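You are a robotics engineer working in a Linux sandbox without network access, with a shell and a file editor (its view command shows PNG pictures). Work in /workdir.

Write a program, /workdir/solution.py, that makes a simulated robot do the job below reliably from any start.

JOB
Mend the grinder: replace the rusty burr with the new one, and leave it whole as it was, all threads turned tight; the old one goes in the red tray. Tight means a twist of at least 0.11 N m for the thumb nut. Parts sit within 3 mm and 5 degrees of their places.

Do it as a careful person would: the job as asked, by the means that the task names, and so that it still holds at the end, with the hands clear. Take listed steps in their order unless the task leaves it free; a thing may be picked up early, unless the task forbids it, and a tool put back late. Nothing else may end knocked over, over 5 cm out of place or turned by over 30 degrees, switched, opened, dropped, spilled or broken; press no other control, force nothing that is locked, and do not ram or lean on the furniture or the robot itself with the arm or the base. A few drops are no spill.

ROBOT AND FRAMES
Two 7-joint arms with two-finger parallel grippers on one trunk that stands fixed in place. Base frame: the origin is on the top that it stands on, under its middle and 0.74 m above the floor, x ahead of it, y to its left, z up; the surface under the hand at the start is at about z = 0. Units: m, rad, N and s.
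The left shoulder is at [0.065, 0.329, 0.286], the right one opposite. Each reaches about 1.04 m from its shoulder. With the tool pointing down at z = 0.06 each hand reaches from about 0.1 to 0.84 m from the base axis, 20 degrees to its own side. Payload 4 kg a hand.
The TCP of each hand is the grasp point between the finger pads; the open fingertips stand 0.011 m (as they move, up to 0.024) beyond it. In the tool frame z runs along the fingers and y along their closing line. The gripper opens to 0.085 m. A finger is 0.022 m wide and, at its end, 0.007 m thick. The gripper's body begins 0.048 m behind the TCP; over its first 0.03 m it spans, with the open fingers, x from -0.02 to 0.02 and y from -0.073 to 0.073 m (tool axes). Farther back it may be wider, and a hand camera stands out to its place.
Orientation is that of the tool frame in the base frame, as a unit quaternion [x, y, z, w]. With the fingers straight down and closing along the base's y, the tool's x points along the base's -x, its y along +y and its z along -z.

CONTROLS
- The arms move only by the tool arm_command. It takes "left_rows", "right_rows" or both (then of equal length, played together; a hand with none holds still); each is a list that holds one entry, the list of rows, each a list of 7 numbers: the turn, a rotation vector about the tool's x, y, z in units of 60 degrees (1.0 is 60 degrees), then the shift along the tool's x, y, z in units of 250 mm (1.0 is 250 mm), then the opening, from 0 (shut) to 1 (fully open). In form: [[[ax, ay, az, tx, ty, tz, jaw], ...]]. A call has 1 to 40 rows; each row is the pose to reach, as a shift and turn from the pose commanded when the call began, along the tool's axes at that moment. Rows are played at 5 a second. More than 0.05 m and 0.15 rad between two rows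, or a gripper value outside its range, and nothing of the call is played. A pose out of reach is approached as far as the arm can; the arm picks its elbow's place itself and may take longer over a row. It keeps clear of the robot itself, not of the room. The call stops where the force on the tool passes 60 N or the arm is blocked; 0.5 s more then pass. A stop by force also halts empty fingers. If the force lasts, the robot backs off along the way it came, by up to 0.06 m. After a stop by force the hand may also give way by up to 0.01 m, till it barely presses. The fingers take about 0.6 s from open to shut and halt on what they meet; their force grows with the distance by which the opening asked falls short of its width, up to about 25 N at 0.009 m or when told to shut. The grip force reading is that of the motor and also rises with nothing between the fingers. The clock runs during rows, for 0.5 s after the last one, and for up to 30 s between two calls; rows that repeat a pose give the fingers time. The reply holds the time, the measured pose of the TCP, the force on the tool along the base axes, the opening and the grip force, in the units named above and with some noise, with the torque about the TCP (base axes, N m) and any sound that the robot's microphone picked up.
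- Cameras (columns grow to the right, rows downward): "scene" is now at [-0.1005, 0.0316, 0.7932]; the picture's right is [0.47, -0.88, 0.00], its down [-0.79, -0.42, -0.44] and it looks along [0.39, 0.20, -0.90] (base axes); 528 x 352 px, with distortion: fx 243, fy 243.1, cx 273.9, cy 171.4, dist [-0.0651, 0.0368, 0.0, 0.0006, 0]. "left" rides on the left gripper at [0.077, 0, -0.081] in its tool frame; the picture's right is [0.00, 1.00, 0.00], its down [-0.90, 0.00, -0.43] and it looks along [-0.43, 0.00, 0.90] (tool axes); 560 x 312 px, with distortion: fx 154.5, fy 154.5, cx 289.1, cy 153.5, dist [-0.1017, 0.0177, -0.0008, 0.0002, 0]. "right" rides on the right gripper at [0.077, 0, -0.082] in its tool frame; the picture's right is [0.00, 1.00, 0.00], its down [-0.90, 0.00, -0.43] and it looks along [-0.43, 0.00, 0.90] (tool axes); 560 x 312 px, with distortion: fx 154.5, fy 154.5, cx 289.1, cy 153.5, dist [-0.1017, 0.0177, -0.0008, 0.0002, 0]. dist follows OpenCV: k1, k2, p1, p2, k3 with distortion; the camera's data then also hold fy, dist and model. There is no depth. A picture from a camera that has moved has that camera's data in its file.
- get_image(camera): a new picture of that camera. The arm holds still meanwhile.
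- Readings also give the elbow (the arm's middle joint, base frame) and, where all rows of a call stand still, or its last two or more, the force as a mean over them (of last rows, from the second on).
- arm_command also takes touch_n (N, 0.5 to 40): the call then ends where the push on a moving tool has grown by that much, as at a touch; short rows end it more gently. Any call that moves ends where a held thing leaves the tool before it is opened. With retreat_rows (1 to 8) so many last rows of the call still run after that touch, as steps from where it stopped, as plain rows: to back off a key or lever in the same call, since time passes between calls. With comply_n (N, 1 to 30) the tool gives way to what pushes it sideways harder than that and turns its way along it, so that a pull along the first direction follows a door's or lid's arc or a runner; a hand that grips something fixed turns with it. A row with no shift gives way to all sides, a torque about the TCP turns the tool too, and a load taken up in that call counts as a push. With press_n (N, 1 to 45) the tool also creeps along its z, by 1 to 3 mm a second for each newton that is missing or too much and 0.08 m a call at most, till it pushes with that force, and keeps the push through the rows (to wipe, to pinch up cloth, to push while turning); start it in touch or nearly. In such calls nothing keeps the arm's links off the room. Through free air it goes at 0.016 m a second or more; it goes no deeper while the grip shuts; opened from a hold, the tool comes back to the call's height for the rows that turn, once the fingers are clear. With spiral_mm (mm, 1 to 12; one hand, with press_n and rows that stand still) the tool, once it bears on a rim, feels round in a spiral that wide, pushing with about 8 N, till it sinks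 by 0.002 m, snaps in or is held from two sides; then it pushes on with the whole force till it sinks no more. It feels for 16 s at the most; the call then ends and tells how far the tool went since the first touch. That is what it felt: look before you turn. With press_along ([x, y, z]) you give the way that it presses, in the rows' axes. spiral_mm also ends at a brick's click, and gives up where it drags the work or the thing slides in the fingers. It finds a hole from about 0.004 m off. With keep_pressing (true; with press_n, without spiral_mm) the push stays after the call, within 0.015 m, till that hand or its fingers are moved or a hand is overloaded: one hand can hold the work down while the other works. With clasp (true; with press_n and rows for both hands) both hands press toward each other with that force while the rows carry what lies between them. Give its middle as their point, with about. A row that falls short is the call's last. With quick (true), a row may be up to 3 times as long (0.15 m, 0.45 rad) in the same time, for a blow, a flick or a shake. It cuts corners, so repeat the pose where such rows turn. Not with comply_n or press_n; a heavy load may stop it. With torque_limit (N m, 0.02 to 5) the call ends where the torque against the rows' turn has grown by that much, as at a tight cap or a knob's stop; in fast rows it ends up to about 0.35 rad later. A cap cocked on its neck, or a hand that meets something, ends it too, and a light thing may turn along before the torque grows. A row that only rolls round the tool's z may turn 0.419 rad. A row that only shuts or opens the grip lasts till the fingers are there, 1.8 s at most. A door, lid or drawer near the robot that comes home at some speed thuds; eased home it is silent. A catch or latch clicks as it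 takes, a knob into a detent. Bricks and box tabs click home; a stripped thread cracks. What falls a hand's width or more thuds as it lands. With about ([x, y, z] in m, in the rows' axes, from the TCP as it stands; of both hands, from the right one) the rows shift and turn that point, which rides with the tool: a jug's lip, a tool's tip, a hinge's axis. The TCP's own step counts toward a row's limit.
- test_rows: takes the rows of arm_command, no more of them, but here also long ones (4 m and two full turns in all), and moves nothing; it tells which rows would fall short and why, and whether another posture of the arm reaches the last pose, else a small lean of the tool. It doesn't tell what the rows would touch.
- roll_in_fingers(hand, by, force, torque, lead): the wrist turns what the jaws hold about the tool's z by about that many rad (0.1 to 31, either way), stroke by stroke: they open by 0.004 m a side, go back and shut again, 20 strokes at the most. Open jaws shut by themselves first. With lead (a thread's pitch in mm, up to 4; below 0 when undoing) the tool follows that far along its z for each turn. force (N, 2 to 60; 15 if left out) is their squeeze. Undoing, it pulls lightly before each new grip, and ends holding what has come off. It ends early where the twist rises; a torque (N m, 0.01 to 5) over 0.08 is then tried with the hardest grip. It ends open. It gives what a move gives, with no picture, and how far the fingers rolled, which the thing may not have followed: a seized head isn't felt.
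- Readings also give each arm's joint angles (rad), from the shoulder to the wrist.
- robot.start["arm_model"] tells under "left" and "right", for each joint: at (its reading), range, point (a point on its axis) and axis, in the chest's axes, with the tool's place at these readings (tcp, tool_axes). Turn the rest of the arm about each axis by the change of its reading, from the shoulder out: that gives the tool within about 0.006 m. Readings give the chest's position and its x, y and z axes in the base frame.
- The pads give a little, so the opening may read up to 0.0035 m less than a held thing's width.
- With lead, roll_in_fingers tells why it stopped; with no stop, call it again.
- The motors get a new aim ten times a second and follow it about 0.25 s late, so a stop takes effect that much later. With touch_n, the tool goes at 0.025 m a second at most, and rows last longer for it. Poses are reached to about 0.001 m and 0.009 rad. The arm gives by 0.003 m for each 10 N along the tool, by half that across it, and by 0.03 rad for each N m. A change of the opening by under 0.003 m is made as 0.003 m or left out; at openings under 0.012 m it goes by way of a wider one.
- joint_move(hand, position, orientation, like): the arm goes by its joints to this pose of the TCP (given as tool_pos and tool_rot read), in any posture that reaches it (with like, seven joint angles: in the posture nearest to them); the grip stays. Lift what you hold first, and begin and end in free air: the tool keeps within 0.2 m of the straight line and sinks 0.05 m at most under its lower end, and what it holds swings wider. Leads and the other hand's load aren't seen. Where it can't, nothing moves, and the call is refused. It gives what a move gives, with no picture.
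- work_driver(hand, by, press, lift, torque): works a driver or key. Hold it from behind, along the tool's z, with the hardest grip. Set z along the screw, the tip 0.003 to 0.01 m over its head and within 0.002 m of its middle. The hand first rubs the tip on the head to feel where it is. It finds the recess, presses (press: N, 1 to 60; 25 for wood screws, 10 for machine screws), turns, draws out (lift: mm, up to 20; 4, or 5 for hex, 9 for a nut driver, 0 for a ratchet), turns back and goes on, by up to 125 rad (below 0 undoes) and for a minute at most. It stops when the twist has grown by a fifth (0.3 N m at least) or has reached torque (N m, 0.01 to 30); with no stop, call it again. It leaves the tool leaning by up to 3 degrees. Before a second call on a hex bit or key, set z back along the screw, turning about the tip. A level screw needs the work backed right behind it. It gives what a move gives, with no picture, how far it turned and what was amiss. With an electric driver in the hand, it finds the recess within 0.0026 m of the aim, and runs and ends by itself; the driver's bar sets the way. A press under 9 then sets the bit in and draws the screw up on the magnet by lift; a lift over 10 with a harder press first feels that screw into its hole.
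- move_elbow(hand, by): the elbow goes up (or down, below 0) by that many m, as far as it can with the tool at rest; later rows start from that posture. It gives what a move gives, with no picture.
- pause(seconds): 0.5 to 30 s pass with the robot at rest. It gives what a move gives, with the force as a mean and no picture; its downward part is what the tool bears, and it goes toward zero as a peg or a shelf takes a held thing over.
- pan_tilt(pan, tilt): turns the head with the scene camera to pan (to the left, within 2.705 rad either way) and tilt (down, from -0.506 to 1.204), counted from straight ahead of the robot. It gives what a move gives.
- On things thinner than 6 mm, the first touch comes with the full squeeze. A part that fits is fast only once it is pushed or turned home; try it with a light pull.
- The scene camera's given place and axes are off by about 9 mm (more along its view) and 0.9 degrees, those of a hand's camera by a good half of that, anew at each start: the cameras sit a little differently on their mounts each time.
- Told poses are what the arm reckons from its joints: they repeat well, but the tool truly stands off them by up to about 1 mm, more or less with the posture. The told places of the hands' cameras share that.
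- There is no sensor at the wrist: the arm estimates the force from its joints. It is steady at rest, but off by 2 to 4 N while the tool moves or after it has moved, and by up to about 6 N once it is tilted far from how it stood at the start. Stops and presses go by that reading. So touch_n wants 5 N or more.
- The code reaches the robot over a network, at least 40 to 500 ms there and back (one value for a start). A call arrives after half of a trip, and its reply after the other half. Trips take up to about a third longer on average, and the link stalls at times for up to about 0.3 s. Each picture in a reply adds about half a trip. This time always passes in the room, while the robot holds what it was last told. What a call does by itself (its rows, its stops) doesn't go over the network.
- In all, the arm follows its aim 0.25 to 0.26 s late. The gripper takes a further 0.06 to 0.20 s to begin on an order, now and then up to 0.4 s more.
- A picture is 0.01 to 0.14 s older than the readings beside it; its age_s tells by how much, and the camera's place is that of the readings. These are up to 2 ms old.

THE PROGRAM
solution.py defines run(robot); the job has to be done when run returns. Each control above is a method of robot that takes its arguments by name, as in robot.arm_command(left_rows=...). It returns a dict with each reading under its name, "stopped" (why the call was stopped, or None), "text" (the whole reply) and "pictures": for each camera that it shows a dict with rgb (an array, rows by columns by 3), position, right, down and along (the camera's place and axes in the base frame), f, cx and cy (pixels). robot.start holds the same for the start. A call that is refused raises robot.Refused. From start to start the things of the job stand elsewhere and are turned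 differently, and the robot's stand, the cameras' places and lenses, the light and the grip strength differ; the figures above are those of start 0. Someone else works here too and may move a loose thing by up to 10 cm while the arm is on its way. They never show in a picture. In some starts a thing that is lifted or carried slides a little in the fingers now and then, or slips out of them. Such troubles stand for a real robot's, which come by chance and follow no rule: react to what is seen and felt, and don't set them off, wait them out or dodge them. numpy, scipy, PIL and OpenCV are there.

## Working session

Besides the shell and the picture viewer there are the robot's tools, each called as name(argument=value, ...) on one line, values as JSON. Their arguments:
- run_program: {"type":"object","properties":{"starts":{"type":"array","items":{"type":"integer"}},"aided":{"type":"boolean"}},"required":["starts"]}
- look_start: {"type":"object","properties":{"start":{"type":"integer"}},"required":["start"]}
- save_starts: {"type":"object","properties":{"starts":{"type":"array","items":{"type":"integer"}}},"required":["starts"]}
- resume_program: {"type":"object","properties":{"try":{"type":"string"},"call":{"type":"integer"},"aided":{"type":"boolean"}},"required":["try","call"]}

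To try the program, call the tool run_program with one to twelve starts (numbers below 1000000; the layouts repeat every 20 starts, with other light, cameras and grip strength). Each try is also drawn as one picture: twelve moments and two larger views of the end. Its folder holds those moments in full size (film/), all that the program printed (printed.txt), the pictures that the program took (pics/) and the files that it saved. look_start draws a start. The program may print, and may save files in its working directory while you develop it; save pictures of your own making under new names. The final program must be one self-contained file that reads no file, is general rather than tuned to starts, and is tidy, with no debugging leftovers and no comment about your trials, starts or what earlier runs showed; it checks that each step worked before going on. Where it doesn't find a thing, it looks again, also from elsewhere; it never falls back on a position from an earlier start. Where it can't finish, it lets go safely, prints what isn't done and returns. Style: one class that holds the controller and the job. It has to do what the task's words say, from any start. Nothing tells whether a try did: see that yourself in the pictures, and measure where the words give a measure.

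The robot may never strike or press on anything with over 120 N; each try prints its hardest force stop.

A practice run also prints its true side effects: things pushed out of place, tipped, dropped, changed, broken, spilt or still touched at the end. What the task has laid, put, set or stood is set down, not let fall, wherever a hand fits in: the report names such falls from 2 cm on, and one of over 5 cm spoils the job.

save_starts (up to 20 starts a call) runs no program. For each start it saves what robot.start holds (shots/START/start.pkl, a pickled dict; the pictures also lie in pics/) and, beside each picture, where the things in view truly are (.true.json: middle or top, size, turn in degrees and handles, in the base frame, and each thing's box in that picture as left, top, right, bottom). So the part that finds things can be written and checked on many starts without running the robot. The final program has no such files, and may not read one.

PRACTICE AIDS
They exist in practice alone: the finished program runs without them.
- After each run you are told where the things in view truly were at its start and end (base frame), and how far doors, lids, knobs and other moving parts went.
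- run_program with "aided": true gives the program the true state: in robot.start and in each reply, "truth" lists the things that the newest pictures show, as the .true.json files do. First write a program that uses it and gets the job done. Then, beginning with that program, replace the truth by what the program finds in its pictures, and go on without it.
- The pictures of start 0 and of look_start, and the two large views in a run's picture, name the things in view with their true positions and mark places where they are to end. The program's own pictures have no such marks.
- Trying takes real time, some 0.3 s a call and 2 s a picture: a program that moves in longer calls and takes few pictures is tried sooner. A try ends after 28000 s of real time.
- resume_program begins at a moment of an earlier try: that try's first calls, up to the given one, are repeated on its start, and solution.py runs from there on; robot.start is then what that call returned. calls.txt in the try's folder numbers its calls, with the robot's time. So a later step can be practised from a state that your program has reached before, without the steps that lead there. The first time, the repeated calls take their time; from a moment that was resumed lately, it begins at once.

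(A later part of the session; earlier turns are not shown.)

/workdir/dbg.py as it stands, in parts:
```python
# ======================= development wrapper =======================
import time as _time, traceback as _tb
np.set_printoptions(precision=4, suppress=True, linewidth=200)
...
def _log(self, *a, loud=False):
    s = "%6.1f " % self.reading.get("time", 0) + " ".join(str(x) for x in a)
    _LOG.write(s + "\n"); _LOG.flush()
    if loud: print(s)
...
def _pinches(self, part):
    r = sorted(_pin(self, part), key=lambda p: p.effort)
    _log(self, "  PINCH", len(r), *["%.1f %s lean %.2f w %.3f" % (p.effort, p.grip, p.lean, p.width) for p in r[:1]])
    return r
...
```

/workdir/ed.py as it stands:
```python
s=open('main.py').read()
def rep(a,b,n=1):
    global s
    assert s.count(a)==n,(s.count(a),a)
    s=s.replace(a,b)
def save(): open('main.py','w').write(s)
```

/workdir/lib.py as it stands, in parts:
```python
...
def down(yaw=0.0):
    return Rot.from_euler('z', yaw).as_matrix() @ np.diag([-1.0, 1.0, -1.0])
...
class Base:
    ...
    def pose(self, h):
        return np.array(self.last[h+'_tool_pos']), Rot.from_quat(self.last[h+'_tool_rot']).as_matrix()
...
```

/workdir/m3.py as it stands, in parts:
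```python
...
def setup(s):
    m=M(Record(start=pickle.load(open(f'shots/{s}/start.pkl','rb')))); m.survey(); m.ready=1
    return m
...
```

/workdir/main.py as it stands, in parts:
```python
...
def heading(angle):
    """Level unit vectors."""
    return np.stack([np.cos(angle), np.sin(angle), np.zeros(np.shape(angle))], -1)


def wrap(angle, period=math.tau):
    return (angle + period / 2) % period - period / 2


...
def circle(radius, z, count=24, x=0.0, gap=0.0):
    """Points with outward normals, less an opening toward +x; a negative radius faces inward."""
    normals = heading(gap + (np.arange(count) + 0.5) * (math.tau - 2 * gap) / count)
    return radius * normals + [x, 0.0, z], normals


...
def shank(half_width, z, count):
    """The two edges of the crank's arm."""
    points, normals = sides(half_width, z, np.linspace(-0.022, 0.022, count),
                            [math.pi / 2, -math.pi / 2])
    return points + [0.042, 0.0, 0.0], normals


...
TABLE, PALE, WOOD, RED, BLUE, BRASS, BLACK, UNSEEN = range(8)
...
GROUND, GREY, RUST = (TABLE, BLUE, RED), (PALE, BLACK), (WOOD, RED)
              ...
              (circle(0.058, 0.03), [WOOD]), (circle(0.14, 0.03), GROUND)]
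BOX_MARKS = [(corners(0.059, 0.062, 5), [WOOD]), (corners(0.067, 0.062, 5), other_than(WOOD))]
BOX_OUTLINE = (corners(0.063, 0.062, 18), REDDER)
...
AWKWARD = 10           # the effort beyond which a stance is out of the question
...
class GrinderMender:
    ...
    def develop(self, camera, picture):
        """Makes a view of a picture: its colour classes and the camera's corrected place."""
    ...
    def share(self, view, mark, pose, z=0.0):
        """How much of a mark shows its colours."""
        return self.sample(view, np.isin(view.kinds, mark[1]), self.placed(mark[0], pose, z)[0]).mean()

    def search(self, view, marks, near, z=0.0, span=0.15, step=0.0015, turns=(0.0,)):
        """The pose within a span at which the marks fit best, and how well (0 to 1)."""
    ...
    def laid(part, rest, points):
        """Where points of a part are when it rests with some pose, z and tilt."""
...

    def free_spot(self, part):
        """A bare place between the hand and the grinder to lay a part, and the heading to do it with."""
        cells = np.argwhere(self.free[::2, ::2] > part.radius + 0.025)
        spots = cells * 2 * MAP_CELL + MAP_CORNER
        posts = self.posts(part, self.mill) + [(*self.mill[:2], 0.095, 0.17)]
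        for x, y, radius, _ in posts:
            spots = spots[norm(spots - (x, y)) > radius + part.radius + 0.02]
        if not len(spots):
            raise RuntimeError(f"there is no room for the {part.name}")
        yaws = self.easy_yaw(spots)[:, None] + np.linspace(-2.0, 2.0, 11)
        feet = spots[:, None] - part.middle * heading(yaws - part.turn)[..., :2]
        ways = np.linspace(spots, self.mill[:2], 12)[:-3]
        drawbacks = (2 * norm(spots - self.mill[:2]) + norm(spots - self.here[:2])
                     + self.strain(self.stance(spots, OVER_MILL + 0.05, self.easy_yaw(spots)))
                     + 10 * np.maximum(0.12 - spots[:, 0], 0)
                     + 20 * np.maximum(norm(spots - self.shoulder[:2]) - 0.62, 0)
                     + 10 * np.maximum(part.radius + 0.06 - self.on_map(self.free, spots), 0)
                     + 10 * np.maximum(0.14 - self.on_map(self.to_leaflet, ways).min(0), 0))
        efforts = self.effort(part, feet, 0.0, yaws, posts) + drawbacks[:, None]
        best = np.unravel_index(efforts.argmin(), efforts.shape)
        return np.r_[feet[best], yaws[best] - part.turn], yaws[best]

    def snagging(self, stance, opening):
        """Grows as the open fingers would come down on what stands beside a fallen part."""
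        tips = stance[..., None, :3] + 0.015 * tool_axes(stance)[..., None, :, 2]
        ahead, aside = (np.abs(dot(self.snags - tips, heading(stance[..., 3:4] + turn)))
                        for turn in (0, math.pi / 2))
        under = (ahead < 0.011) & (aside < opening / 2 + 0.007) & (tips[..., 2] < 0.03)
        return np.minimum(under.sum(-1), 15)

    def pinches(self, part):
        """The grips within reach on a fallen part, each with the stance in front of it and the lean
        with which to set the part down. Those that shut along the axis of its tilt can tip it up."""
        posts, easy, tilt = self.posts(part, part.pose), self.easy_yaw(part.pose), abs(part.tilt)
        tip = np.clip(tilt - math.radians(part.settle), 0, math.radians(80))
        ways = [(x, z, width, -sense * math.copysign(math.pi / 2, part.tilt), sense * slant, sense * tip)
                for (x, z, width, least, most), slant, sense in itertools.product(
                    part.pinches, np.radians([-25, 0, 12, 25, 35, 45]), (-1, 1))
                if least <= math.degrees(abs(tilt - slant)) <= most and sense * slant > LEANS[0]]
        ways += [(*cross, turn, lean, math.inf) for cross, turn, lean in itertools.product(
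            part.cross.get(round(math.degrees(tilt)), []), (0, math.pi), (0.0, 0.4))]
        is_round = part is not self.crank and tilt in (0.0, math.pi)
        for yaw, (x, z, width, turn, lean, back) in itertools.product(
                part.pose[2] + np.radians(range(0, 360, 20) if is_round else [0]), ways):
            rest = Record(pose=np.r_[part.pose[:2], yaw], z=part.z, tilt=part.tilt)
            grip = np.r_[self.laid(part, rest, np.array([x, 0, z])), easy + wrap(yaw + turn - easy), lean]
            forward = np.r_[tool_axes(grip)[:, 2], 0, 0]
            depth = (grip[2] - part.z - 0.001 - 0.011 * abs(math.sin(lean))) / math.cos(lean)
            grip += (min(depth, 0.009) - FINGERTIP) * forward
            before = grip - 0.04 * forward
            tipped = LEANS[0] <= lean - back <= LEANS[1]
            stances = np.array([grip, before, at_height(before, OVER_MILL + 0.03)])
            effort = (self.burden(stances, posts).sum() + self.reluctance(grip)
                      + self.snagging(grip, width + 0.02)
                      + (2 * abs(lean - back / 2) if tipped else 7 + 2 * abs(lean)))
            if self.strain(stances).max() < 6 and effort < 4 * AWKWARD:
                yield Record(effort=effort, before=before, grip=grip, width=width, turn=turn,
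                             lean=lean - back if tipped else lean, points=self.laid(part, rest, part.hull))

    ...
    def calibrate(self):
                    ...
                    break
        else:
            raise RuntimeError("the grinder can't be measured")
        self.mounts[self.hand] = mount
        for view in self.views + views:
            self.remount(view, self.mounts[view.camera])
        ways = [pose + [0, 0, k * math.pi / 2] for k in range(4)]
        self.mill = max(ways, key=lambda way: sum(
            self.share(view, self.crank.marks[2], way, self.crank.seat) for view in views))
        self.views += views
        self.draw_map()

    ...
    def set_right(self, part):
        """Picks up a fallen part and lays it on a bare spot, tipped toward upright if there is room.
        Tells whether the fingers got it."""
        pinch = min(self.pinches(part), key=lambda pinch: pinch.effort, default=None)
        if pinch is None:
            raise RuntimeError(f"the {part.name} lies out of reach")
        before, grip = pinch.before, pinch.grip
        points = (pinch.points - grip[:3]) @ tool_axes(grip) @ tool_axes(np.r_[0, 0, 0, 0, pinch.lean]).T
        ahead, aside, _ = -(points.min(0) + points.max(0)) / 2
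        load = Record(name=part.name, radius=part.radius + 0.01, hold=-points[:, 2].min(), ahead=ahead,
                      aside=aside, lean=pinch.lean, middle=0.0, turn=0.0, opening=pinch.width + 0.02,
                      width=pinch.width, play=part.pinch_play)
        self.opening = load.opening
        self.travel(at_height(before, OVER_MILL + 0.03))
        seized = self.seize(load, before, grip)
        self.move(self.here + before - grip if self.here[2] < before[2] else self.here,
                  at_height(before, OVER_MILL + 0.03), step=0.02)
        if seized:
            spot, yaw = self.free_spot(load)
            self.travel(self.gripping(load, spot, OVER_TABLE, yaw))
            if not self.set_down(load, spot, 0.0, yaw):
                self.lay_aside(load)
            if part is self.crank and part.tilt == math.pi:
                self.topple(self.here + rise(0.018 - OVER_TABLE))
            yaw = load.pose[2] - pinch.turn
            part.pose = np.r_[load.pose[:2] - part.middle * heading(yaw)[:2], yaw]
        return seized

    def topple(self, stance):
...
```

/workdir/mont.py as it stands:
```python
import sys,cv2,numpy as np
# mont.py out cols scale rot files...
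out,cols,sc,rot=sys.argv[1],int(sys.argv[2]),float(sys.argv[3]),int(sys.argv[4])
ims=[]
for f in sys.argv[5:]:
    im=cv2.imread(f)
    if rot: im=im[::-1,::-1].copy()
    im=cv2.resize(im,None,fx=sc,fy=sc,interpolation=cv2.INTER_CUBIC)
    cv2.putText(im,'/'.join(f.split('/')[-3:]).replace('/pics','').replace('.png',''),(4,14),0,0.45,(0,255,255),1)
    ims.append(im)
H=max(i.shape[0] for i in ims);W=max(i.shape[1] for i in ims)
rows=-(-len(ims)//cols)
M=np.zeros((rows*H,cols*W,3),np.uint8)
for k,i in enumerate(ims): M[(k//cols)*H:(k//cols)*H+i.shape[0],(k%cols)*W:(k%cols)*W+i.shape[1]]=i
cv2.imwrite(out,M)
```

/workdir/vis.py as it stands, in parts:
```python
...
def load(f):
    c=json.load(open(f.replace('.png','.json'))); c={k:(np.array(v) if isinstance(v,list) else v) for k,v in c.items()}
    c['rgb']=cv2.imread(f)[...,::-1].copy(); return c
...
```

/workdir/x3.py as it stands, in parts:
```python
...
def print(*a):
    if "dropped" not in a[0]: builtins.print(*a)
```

```bash
cd /workdir && cat m3.py | head -40; ls runs/034_start69/pics | head -20; python3 mont.py s.png 2 1 0 $(ls runs/034_start69/pics/*_left.png | sort -V | sed -n 1,7p)
```

```text
from main import *
import pickle,sys,time,functools,re
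from vis import load
from multiprocessing import Pool
cv2.setNumThreads(1)
class M(GrinderMender):
    def without_robot(self,view):
        if getattr(self,'ready',0):
            k=view.kinds.copy()
            if view.camera!='scene': k[int(view.picture['cy'])+15:]=UNSEEN
            return k
        return super().without_robot(view)
@functools.cache
def setup(s):
    m=M(Record(start=pickle.load(open(f'shots/{s}/start.pkl','rb')))); m.survey(); m.ready=1
    return m
ORDER=["thumb nut","crank","cover","hopper","ring burr","rusty burr","new burr"]
def job(o):
    m=setup(int(o['run'].split('start')[1])%20); m.mill=o['mill']
    if o['cam']!='scene': m.mounts[o['cam']]=o['mount']
    for p in m.parts: p.pose=None; p.tilt=0.0
    view=m.develop(o['cam'],load(o['f'])); part=[p for p in m.parts if p.name==o['name']][0]; c=o['centre']
    if ORDER.index(o['name'])>=2: m.cover.pose=np.array([9.,9,0]); m.cover.tilt=None
    part.pose=np.r_[c[:2],0.0]
    t0=time.process_time()
    R=m.identify(view,part,np.r_[o['near'],0][:3],0.06+part.radius if o['close'] else 0.3); dt=time.process_time()-t0
    out=[]
    for r in R:
        err=1000*norm(m.laid(part,r,np.array([part.middle,0,np.ptp(part.hull[:,2])/2]))[:2]-c[:2])
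        out.append((float(r.score),round(math.degrees(r.tilt)),r.z,float(err),r.centre,r.pose,getattr(r,'ratio',0)))
    return dict(o,rests=out,dt=dt)
def show(o):
    good=[r for r in o['rests'] if r[3]<30]; bad=[r for r in o['rests'] if r[3]>=30]
    return '%-22s %6.1f %-10s %s d%3.0f t%3d | '%(o['f'][5:].replace('/pics','').replace('start','')[:-4],o['t'],o['name'],'near' if o['close'] else 'far ',100*norm(o['near'][:2]-o['centre'][:2]),o['tilt'])+' '.join('%.2f t%d e%.0f r%.2f;'%(r[0],r[1],r[3],r[6]) for r in good[:3])+(' | false %.2f t%d'%bad[0][:2] if bad else '')+' %.1fs'%o['dt']
if __name__=='__main__':
    D=pickle.load(open('id23.pkl','rb')); S=[o for o in D if eval(sys.argv[1])]
    with Pool(2) as p: res=p.map(job,S,1)
    if len(sys.argv)>2: pickle.dump(res,open(sys.argv[2],'wb'))
    else:
        for o in res: print(show(o))
000_left.json
000_left.png
000_right.json
000_right.png
000_scene.json
000_scene.png
004_left.json
004_left.png
006_left.json
006_left.png
011_left.json
011_left.png
014_left.json
014_left.png
018_left.json
018_left.png
021_left.json
021_left.png
023_left.json
023_left.png
```

View /workdir/s.png

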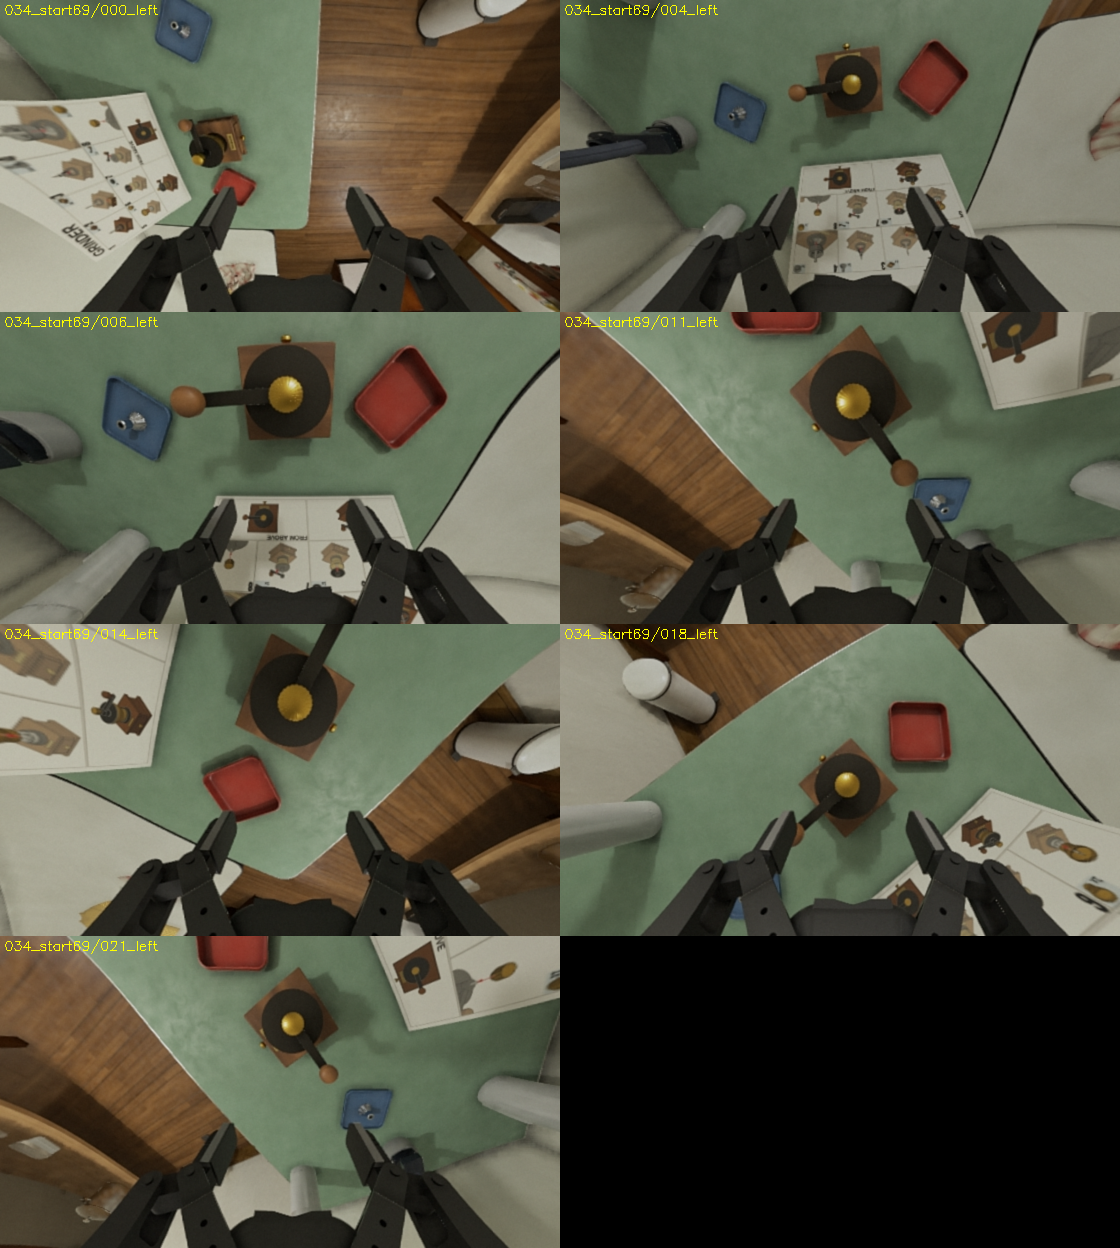

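```bash
cd /workdir && cat > m8.py <<'EOF'
from m3 import *
import glob,os,json
def nums(s): return np.array([float(x) for x in s.split()])
ARMEND=((shank(0.003,0.01,8)[0]*[0.4,1,1]+[0.043,0,0],shank(0.003,0.01,8)[1]),GREY)
def job(d):
    try: L=open(d+'/log.txt').read()
    except OSError: return
    a=re.search(r'MILL \[([^\]]*)\] err mm \[[^\]]*\] deg (\S+)',L); b=re.search(r' mount \[([^\]]*)\]',L); h=re.search(r'choose_hand (\w+)',L)
    if not(a and b and h): return
    n=len(re.findall(r'  look \d',L[:a.start()]))
    files=sorted(glob.glob(d+f'/pics/*_{h[1]}.png'))[1:n+1][-6:]
    if len(files)<6: return
    m=setup(0); m.mounts[h[1]]=nums(b[1]); pose=nums(a[1]); pose[2]-=round(float(a[2])/90)*math.pi/2
    views=[m.develop(h[1],load(f)) for f in files]; c=m.crank
    S=np.array([[[m.share(v,mark,pose+[0,0,k*math.pi/2],c.seat) for mark in (c.marks[0],c.marks[2],ARMEND,(c.marks[2][0],[WOOD]))] for v in views] for k in range(4)])
    F=dict(old=S[...,1],prod=S[...,0]*S[...,1],end=S[...,2],endprod=S[...,2]*S[...,1],wood=S[...,3],woodprod=S[...,0]*S[...,3])
    return d,{k:(f.mean(1)[0],f.mean(1)[1:].max()) for k,f in F.items()}
with Pool(2) as p: R=[r for r in p.map(job,sorted(glob.glob('runs/02[0-9]_*')+glob.glob('runs/03[0-9]_*')),1) if r]
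print(len(R))
for k in R[0][1]:
    W=sorted(R,key=lambda r:r[1][k][0]-r[1][k][1])[:4]
    print(k,' '.join('%s %.2f/%.2f'%(d[5:],*f[k]) for d,f in W))
EOF
python3 m8.py
```

```text
46
old 034_start69 0.73/0.88 029_start49 0.83/0.83 024_start9 0.83/0.81 030_start52 0.75/0.50
prod 034_start69 0.73/0.42 029_start49 0.82/0.43 024_start9 0.83/0.42 030_start52 0.75/0.30
end 034_start72 0.96/0.31 024_start12 0.99/0.21 030_start52 0.98/0.20 029_start43 0.90/0.03
endprod 030_start52 0.74/0.09 024_start12 0.74/0.09 034_start69 0.73/0.06 034_start72 0.76/0.09
wood 030_start52 0.75/0.50 024_start12 0.75/0.44 034_start72 0.80/0.41 030_start54 0.92/0.41
woodprod 030_start52 0.75/0.30 024_start12 0.75/0.26 034_start72 0.78/0.25 030_start62 0.70/0.00
```

```bash
cd /workdir && sed -i 's/^ARMEND=.*/ARMEND=(circle(0.004,0.01,x=0.06),GREY)/' m8.py && python3 m8.py | grep -E "^end" && cat > e.py <<'EOF'
from ed import *
rep('''BOX_MARKS = [''','''CRANK_MARKS = [(circle(0.004, 0.146, x=0.06), GREY), (circle(0.008, 0.16, x=0.084), RUST)]
BOX_MARKS = [''')
rep('''            self.share(view, self.crank.marks[2], way, self.crank.seat) for view in views))
''','''            math.prod(self.share(view, mark, way) for mark in CRANK_MARKS) for view in views))
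''')
save()
EOF
python3 e.py; python3 mont.py s.png 2 1 0 $(ls runs/034_start69/pics/*_left.png | sort -V | tail -4)
```

```text
end 034_start72 0.92/0.32 030_start52 0.96/0.17 024_start12 0.96/0.16 029_start49 0.95/0.09
endprod 034_start72 0.71/0.10 034_start69 0.72/0.08 030_start52 0.72/0.07 024_start12 0.71/0.06
```

View /workdir/s.png

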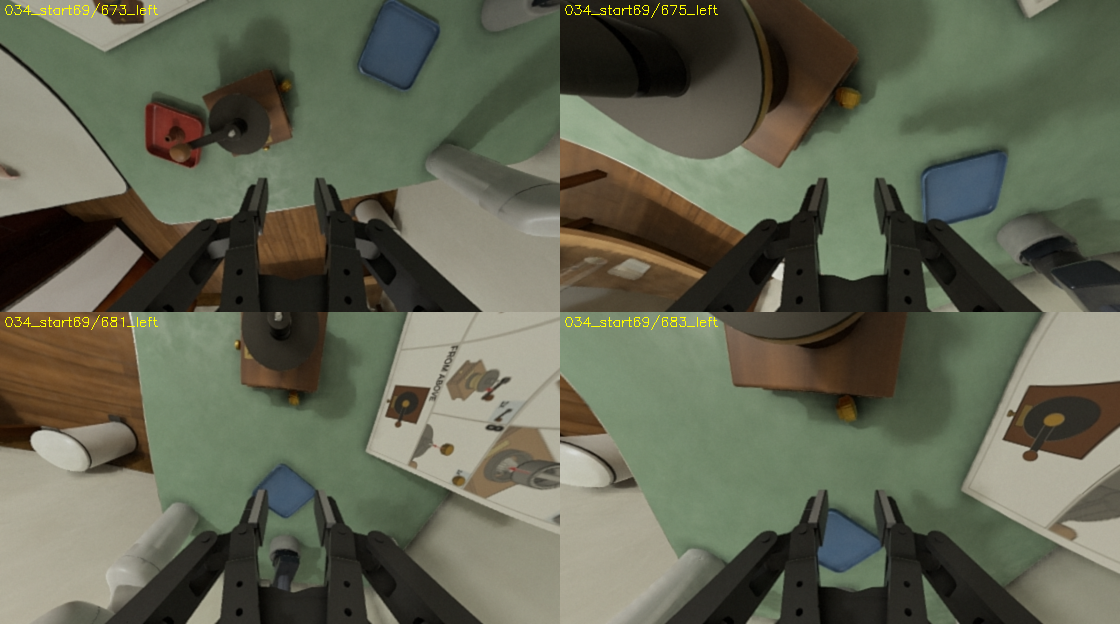

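```bash
cd /workdir && cat > e.py <<'EOF'
from ed import *
rep('''    def free_spot(self, part):
        """A bare place between the hand and the grinder to lay a part, and the heading to do it with."""
''','''    def free_spot(self, part, sequel=lambda pose: 0.0):
        """A bare place between the hand and the grinder to lay a part, and the heading to do it with.

        The effort of a sequel to laying it with some pose counts too.
        """
''')
rep('''        best = np.unravel_index(efforts.argmin(), efforts.shape)
        return np.r_[feet[best], yaws[best] - part.turn], yaws[best]
''','''        poses = np.dstack([feet, yaws - part.turn]).reshape(-1, 3)
        best = min(np.argsort(efforts, None)[:1200:40], key=lambda k: efforts.flat[k] + sequel(poses[k]))
        return poses[best], yaws.flat[best]
''')
rep('''        with which to set the part down. Those that shut along the axis of its tilt can tip it up."""
''','''        with which to set the part down. Those that shut along the axis of its tilt can tip it up.
        Beside a wall, grips that are askew or off the middle are among them."""
''')
rep('''        ways += [(*cross, turn, lean, math.inf) for cross, turn, lean in itertools.product(
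            part.cross.get(round(math.degrees(tilt)), []), (0, math.pi), (0.0, 0.4))]
        is_round = part is not self.crank and tilt in (0.0, math.pi)
        for yaw, (x, z, width, turn, lean, back) in itertools.product(
                part.pose[2] + np.radians(range(0, 360, 20) if is_round else [0]), ways):
            rest = Record(pose=np.r_[part.pose[:2], yaw], z=part.z, tilt=part.tilt)
            grip = np.r_[self.laid(part, rest, np.array([x, 0, z])), easy + wrap(yaw + turn - easy), lean]
''','''        leeway = np.arange(-2, 3) if len(self.snags) else np.zeros(1)
        ways += [(*cross, turn + skew, lean, math.inf) for cross, turn, skew, lean in itertools.product(
            part.cross.get(round(math.degrees(tilt)), []), (0, math.pi), 0.3 * leeway, (0.0, 0.4))]
        is_round = part is not self.crank and tilt in (0.0, math.pi)
        for yaw, shift, (x, z, width, turn, lean, back) in itertools.product(
                part.pose[2] + np.radians(range(0, 360, 20) if is_round else [0]), 0.0025 * leeway[::2], ways):
            rest = Record(pose=np.r_[part.pose[:2], yaw], z=part.z, tilt=part.tilt)
            grip = np.r_[self.laid(part, rest, np.array([x, 0, z])) + shift * heading(yaw + turn),
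                         easy + wrap(yaw + turn - easy), lean]
''')
rep('''                      + self.snagging(grip, width + 0.02)
''','''                      + self.snagging(grip, width + 0.02) + 150 * abs(shift) + 3 * abs(wrap(turn, math.pi / 2))
''')
rep('''                yield Record(effort=effort, before=before, grip=grip, width=width, turn=turn,
''','''                yield Record(effort=effort, before=before, grip=grip, width=width, turn=turn, tipped=tipped,
''')
rep('''        if seized:
            spot, yaw = self.free_spot(load)
''','''
        def lay_at(pose):
            yaw = pose[2] - pinch.turn
            part.pose, part.z = np.r_[pose[:2] - part.middle * heading(yaw)[:2], yaw], 0.0

        def next_effort(pose):
            lay_at(pose)
            return min((other.effort for other in self.pinches(part)), default=4 * AWKWARD)

        if seized:
            self.snags = self.snags[:0]
            spot, yaw = self.free_spot(load) if pinch.tipped else self.free_spot(load, next_effort)
''')
rep('''            yaw = load.pose[2] - pinch.turn
            part.pose = np.r_[load.pose[:2] - part.middle * heading(yaw)[:2], yaw]
        return seized
''','''            lay_at(load.pose)
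        return seized
''')
save()
EOF
python3 e.py; cat mkx2.py; grep -n "def snagging" -A8 main.py; grep -n "DROP\|RECOVER" runs/034_start69/log.txt | tail -2; grep -n "RECOVER" runs/034_start70/log.txt | tail -1
```

```text
import re,sys,pickle,base64,zlib,numpy as np
from main import *
arr=lambda s:np.array([float(x) for x in s.split()])
STATES=[]
for a in sys.argv[1:]:
    run,T=a.split(':'); T=float(T); s=int(run.split('start')[1])
    start=pickle.load(open(f'shots/{s}/start.pkl','rb')); m=GrinderMender(Record(start=start)); m.survey()
    st=dict(T=T,start={k:v for k,v in start.items() if k not in('pictures','truth')},trays=m.trays,maps=[np.float16(x) for x in (m.free,m.to_leaflet,m.to_wall)],poses={})
    for l in open(f'runs/{run}/log.txt'):
        try: t=float(l.split()[0])
        except Exception: continue
        if t>T+0.01: break
        if '< choose_hand' in l: st['hand']=l.split()[-1]
        elif ' mount [' in l: st['mount']=arr(l.split('[')[1].split(']')[0])
        elif ' MILL [' in l: st['mill']=arr(l.split('[')[1].split(']')[0])
        elif '< feel_nut' in l: st.setdefault('nut_top',float(l.split()[-1]))
        elif '> set_down' in l: st['poses'][re.search(r'set_down \((.*?),',l)[1]]=arr(l.split('[')[1].split(']')[0])
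        elif '> shift' in l: st['part'],st['deliver']=re.search(r'shift \((.*?), (\w+)\)',l).groups()
        elif ' @ [' in l: st['here']=arr(l.split('[')[1].split(']')[0])
    calls=[(int(l.split()[0]),float(l.split()[1])) for l in open(f'runs/{run}/calls.txt') if l.split()[0].isdigit()]
    print(run,'call',[c for c in calls if abs(c[1]-T)<1.5],st['part'],st['hand'])
    STATES.append(st)
def plain(x):
    if isinstance(x,np.ndarray): return ('ARR',x.astype(float).round(5).tolist())
    if isinstance(x,dict): return {k:plain(v) for k,v in x.items()}
    if isinstance(x,list): return [plain(v) for v in x]
    return x
blob=base64.b85encode(zlib.compress(pickle.dumps(plain(STATES)),9)).decode()
open('x2.py','w').write('''
import pickle as _pk, base64 as _b, zlib as _z
def _unplain(x):
    if isinstance(x, tuple) and x[0] == 'ARR': return np.array(x[1])
    if isinstance(x, dict): return {k: _unplain(v) for k, v in x.items()}
    if isinstance(x, list): return [_unplain(v) for v in x]
    return x
_STATES = _unplain(_pk.loads(_z.decompress(_b.b85decode(%r))))
def run(robot):
    st = min(_STATES, key=lambda s: abs(s["T"] - robot.start["time"]))
    p = _Proxy(robot); p.start = st["start"]
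    m = GrinderMender(p); m.reading = robot.start
    m.trays, m.mill, m.nut_top = st["trays"], st["mill"], st["nut_top"]
    m.free, m.to_leaflet, m.to_wall = st["maps"]; m.mounts[st["hand"]] = st["mount"]
    m.take_up(st["hand"]); m.shoulder = m.arms[m.hand].shoulder; m.opening = m.gap
    for q in m.parts:
        if q.name in st["poses"]: q.pose, q.z = st["poses"][q.name], 0.0
        if q.name == st["part"]: part = q
    part.pose, part.tilt = np.r_[st["here"][:2], st["here"][3]], None
    try:
        m.shift(part, getattr(m, st["deliver"]))
    except Exception:
        _log(m, _tb.format_exc(), loud=True)
    _log(m, "end", loud=True)
'''%blob)
763:    def snagging(self, stance, opening):
764-        """Grows as the open fingers would come down on what stands beside a fallen part."""
765-        tips = stance[..., None, :3] + 0.015 * tool_axes(stance)[..., None, :, 2]
766-        ahead, aside = (np.abs(dot(self.snags - tips, heading(stance[..., 3:4] + turn)))
767-                        for turn in (0, math.pi / 2))
768-        under = (ahead < 0.011) & (aside < opening / 2 + 0.007) & (tips[..., 2] < 0.03)
769-        return np.minimum(under.sum(-1), 15)
770-
771-    def pinches(self, part):
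1259:1014.0 DROP thumb nut z 0.177 off 0.0006
1271:1020.3 RECOVER thumb nut lost true (array([-77., -37.,  13.]), 90, [-0.006, 0.032])
303: 277.7 RECOVER crank lost true (array([-125., -150.,   13.]), 109, [-0.009, 0.034])
```

```bash
cd /workdir && sed -i "s|s=int(run.split('start')\[1\])$|s=int(run.split('start')[1])%20|" mkx2.py && python3 mkx2.py 034_start69:1020.3 034_start70:277.7 && cat main.py dbg.py x2.py > solution.py
```

```text
034_start69 call [(539, 1019.0), (540, 1020.3), (541, 1020.4)] thumb nut left
034_start70 call [(142, 276.5), (143, 277.7), (144, 277.8)] crank left
```

resume_program(try="034_start69", call=540, aided=true)

```text
start 69: the program ran to its end; ended at 1301 s after 110 calls; force stops 0; side effects: mill burr was dropped, not set down; mill rusty was dropped, not set down; mill crank was dropped, not set down; mill ring was dropped, not set down; mill nut was dropped, not set down; picture: runs/035_start69/film.png
truly, at the start (base frame, m): coffee grinder middle [0.517, 0.111, 0.079], turned -173.0 degrees; grounds drawer middle [0.515, 0.131, 0.031], turned -173.0 degrees; new burr middle [0.214, 0.047, 0.022], turned -120.0 degrees; mill hopper middle [0.517, 0.111, 0.097], turned -173.0 degrees; hopper cover middle [0.517, 0.111, 0.125], turned -173.0 degrees; mill crank middle [0.475, 0.106, 0.153], turned -173.0 degrees; thumb nut middle [0.517, 0.111, 0.157], turned -173.0 degrees; scrap tray top [0.713, 0.121, 0.004], turned 146.0 degrees; mill leaflet middle [0.583, -0.195, 0.133], turned -175.0 degrees; spares tray middle [0.214, 0.047, 0.006], turned 150.0 degrees
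truly, at the end (base frame, m): coffee grinder middle [0.517, 0.111, 0.079], turned -173.0 degrees; grounds drawer middle [0.515, 0.131, 0.031], turned -173.0 degrees; mill hopper middle [0.517, 0.111, 0.097], turned 168.0 degrees; hopper cover middle [0.517, 0.11, 0.124], turned -157.0 degrees; mill crank middle [0.559, 0.115, 0.153], turned 6.0 degrees; thumb nut middle [0.517, 0.111, 0.157], turned 49.0 degrees; red tray middle [0.716, 0.12, 0.013], turned 146.0 degrees; mill leaflet middle [0.583, -0.195, 0.133], turned -175.0 degrees; spares tray middle [0.211, 0.047, 0.006], turned 150.0 degrees
1300.5 end
```

resume_program(try="034_start70", call=143, aided=true)

```text
start 70: the program ran to its end; ended at 616 s after 105 calls; force stops 0; side effects: none; picture: runs/036_start70/film.png
truly, at the start (base frame, m): coffee grinder middle [0.348, -0.088, 0.079], turned -114.0 degrees; grounds drawer middle [0.329, -0.08, 0.031], turned -114.0 degrees; new burr middle [0.309, -0.305, 0.022], turned 23.0 degrees; mill hopper middle [0.348, -0.088, 0.097], turned -114.0 degrees; hopper cover middle [0.348, -0.088, 0.125], turned -114.0 degrees; mill crank middle [0.331, -0.127, 0.153], turned -114.0 degrees; thumb nut middle [0.348, -0.088, 0.157], turned -114.0 degrees; scrap tray top [0.326, 0.28, 0.004], turned -78.0 degrees; spares tray middle [0.309, -0.305, 0.006], turned -67.0 degrees; mill leaflet middle [0.608, -0.021, 0.133], turned -82.0 degrees; red tray middle [0.326, 0.28, 0.013], turned -78.0 degrees
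truly, at the end (base frame, m): coffee grinder middle [0.348, -0.088, 0.079], turned -114.0 degrees; grounds drawer middle [0.329, -0.08, 0.031], turned -114.0 degrees; new burr middle [0.31, -0.306, 0.022], turned 23.0 degrees; mill hopper middle [0.348, -0.088, 0.097], turned -114.0 degrees; hopper cover middle [0.348, -0.088, 0.125], turned -114.0 degrees; mill crank middle [0.382, 0.11, 0.017], turned -12.0 degrees; thumb nut middle [0.14, -0.15, 0.01], turned -170.0 degrees; scrap tray top [0.326, 0.28, 0.004], turned -78.0 degrees; red tray middle [0.326, 0.28, 0.013], turned -78.0 degrees; mill leaflet middle [0.608, -0.021, 0.133], turned -82.0 degrees; spares tray middle [0.31, -0.307, 0.006], turned -67.0 degrees
 368.8 HUNT crank [ 0.242 -0.197  4.608] 0.0 tilt 74 true ([0.222, -0.237, 0.013], 109)
 616.4 end
```

```bash
cd /workdir && for r in 035_start69 036_start70; do grep -E "HUNT|PINCH|< seize|free_spot" runs/$r/log.txt | sed -E 's/ +/ /g; s/\[ /[/g' | cut -c1-130 | head -24; done
```

```text
1025.2 HUNT thumb nut [0.435 0.081 0.576] 0.0 tilt 90 true ([0.44, 0.073, 0.013], 90)
1025.2 PINCH 64 12.2 [0.4311 0.0672 0.0269 3.7176 0.4 ] lean 0.40 w 0.019
1038.0 < seize False
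1045.4 HUNT thumb nut [0.435 0.081 0.524] 0.0 tilt 90 true ([0.44, 0.074, 0.013], 90)
1045.4 PINCH 67 15.4 [0.4294 0.0708 0.0269 3.3652 0.4 ] lean 0.40 w 0.019
1059.4 < seize True
1062.0 PINCH 13 7.6 [0.3492 0.1476 0.0278 4.4621 0. ] lean 0.00 w 0.019
1062.0 PINCH 14 0.4 [0.5529 0.3623 0.0269 3.9023 -0.4363] lean 0.79 w 0.026
1062.0 PINCH 15 3.0 [0.5623 0.2592 0.0266 3.689 0.6109] lean -0.61 w 0.026
1062.0 PINCH 12 5.1 [0.6623 0.2476 0.0269 0.1354 -0.4363] lean 0.79 w 0.026
1062.0 PINCH 10 7.4 [0.4685 0.3511 0.0278 3.0484 0. ] lean 0.00 w 0.026
1062.0 PINCH 9 6.3 [0.2245 -0.1673 0.0269 1.8231 -0.4363] lean 0.79 w 0.026
1062.0 PINCH 14 5.3 [0.1853 -0.1199 0.0269 -0.6028 -0.4363] lean 0.79 w 0.026
1062.0 PINCH 12 1.6 [0.1858 -0.2192 0.0269 -0.6531 -0.4363] lean 0.79 w 0.026
1062.0 PINCH 9 8.8 [0.0913 -0.1861 0.0278 4.2929 0. ] lean 0.00 w 0.019
1062.0 PINCH 15 0.4 [0.4929 0.3624 0.0269 3.9068 -0.4363] lean 0.79 w 0.026
1062.0 PINCH 12 5.6 [0.23 -0.1952 0.0269 -0.977 -0.4363] lean 0.79 w 0.026
1062.0 PINCH 15 5.8 [0.4645 0.2612 0.0269 0.5186 -0.4363] lean 0.79 w 0.026
1062.0 PINCH 11 7.1 [0.2708 -0.2525 0.0278 1.8341 0. ] lean 0.00 w 0.019
1062.0 PINCH 10 7.1 [0.2377 -0.1787 0.0278 1.776 0. ] lean 0.00 w 0.026
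1062.0 PINCH 8 7.9 [0.3112 0.1336 0.0278 4.3204 0. ] lean 0.00 w 0.019
1062.0 PINCH 12 0.0 [0.2622 -0.2394 0.0266 2.6049 0.6109] lean -0.61 w 0.026
1062.0 PINCH 14 4.5 [0.3673 0.0737 0.0269 1.9902 -0.4363] lean 0.79 w 0.026
1062.0 PINCH 8 8.7 [0.2929 0.1763 0.0278 3.986 0. ] lean 0.00 w 0.019
 368.8 HUNT crank [0.242 -0.197 4.608] 0.0 tilt 74 true ([0.222, -0.237, 0.013], 109)
 368.8 PINCH 9 10.0 [0.2092 -0.2782 0.0278 3.0369 0. ] lean 0.00 w 0.024
 389.1 < seize True
 391.8 PINCH 11 1.8 [0.1956 0.0385 0.0269 3.6862 0.4363] lean -0.59 w 0.024
 391.8 PINCH 8 2.7 [0.202 0.0436 0.0275 0.2042 -0.2094] lean 0.82 w 0.024
 391.8 PINCH 11 0.3 [0.5261 0.3666 0.0269 4.8717 0.4363] lean -0.59 w 0.024
 391.8 PINCH 11 1.1 [0.19 -0.0007 0.0269 3.9658 0.4363] lean -0.59 w 0.024
 391.8 PINCH 11 2.6 [0.171 0.0595 0.0269 3.9846 0.4363] lean -0.59 w 0.024
 391.8 PINCH 11 0.6 [0.5846 0.344 0.0269 4.8141 0.4363] lean -0.59 w 0.024
 391.8 PINCH 11 0.9 [0.2416 0.0384 0.0269 3.8011 0.4363] lean -0.59 w 0.024
 391.8 PINCH 10 0.8 [0.4714 0.3406 0.0275 5.0719 -0.2094] lean 0.82 w 0.024
 391.8 PINCH 10 1.0 [0.2967 0.1389 0.0269 3.4412 -0.4363] lean 0.59 w 0.024
 391.8 PINCH 9 2.3 [0.5408 0.3394 0.0275 5.9501 -0.2094] lean 0.82 w 0.024
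 391.8 PINCH 9 2.0 [0.5607 0.3395 0.0275 5.9477 -0.2094] lean 0.82 w 0.024
 391.8 PINCH 9 0.7 [0.6518 0.3197 0.0269 4.0016 0.4363] lean -0.59 w 0.024
 391.8 PINCH 9 3.3 [0.6501 0.2993 0.0269 3.9672 0.4363] lean -0.59 w 0.024
 391.8 PINCH 10 0.7 [0.5698 0.3778 0.0269 5.5809 -0.4363] lean 0.59 w 0.024
 391.8 PINCH 8 0.6 [0.5137 0.3723 0.0275 4.2723 -0.2094] lean 0.82 w 0.024
 391.8 PINCH 10 0.7 [0.5898 0.3779 0.0269 5.5776 -0.4363] lean 0.59 w 0.024
 391.8 PINCH 6 6.5 [0.6365 0.384 0.0269 3.2986 0.4363] lean -0.59 w 0.024
 391.8 PINCH 8 0.8 [0.6308 0.3773 0.0275 5.1394 -0.2094] lean 0.82 w 0.024
 391.8 PINCH 10 0.8 [0.5714 0.3405 0.0275 5.0739 -0.2094] lean 0.82 w 0.024
 391.8 PINCH 11 0.2 [0.2119 0.0803 0.0269 3.5395 -0.4363] lean 0.59 w 0.024
 391.8 PINCH 8 1.0 [0.6322 0.3913 0.0275 4.3079 -0.2094] lean 0.82 w 0.024
```

```bash
cd /workdir && python3 - <<'EOF'
s=open('dbg.py').read()
s=s.replace('''    _log(self, "  PINCH", len(r)''','''    if _sys._getframe(1).f_code.co_name == "set_right": _log(self, "  PINCH", len(r)''').replace("import time as _time,","import sys as _sys, time as _time,")
open('dbg.py','w').write(s)
EOF
cp main.py main_v8.py; cat main.py dbg.py x3.py > solution.py
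```

```text
(no output)
```

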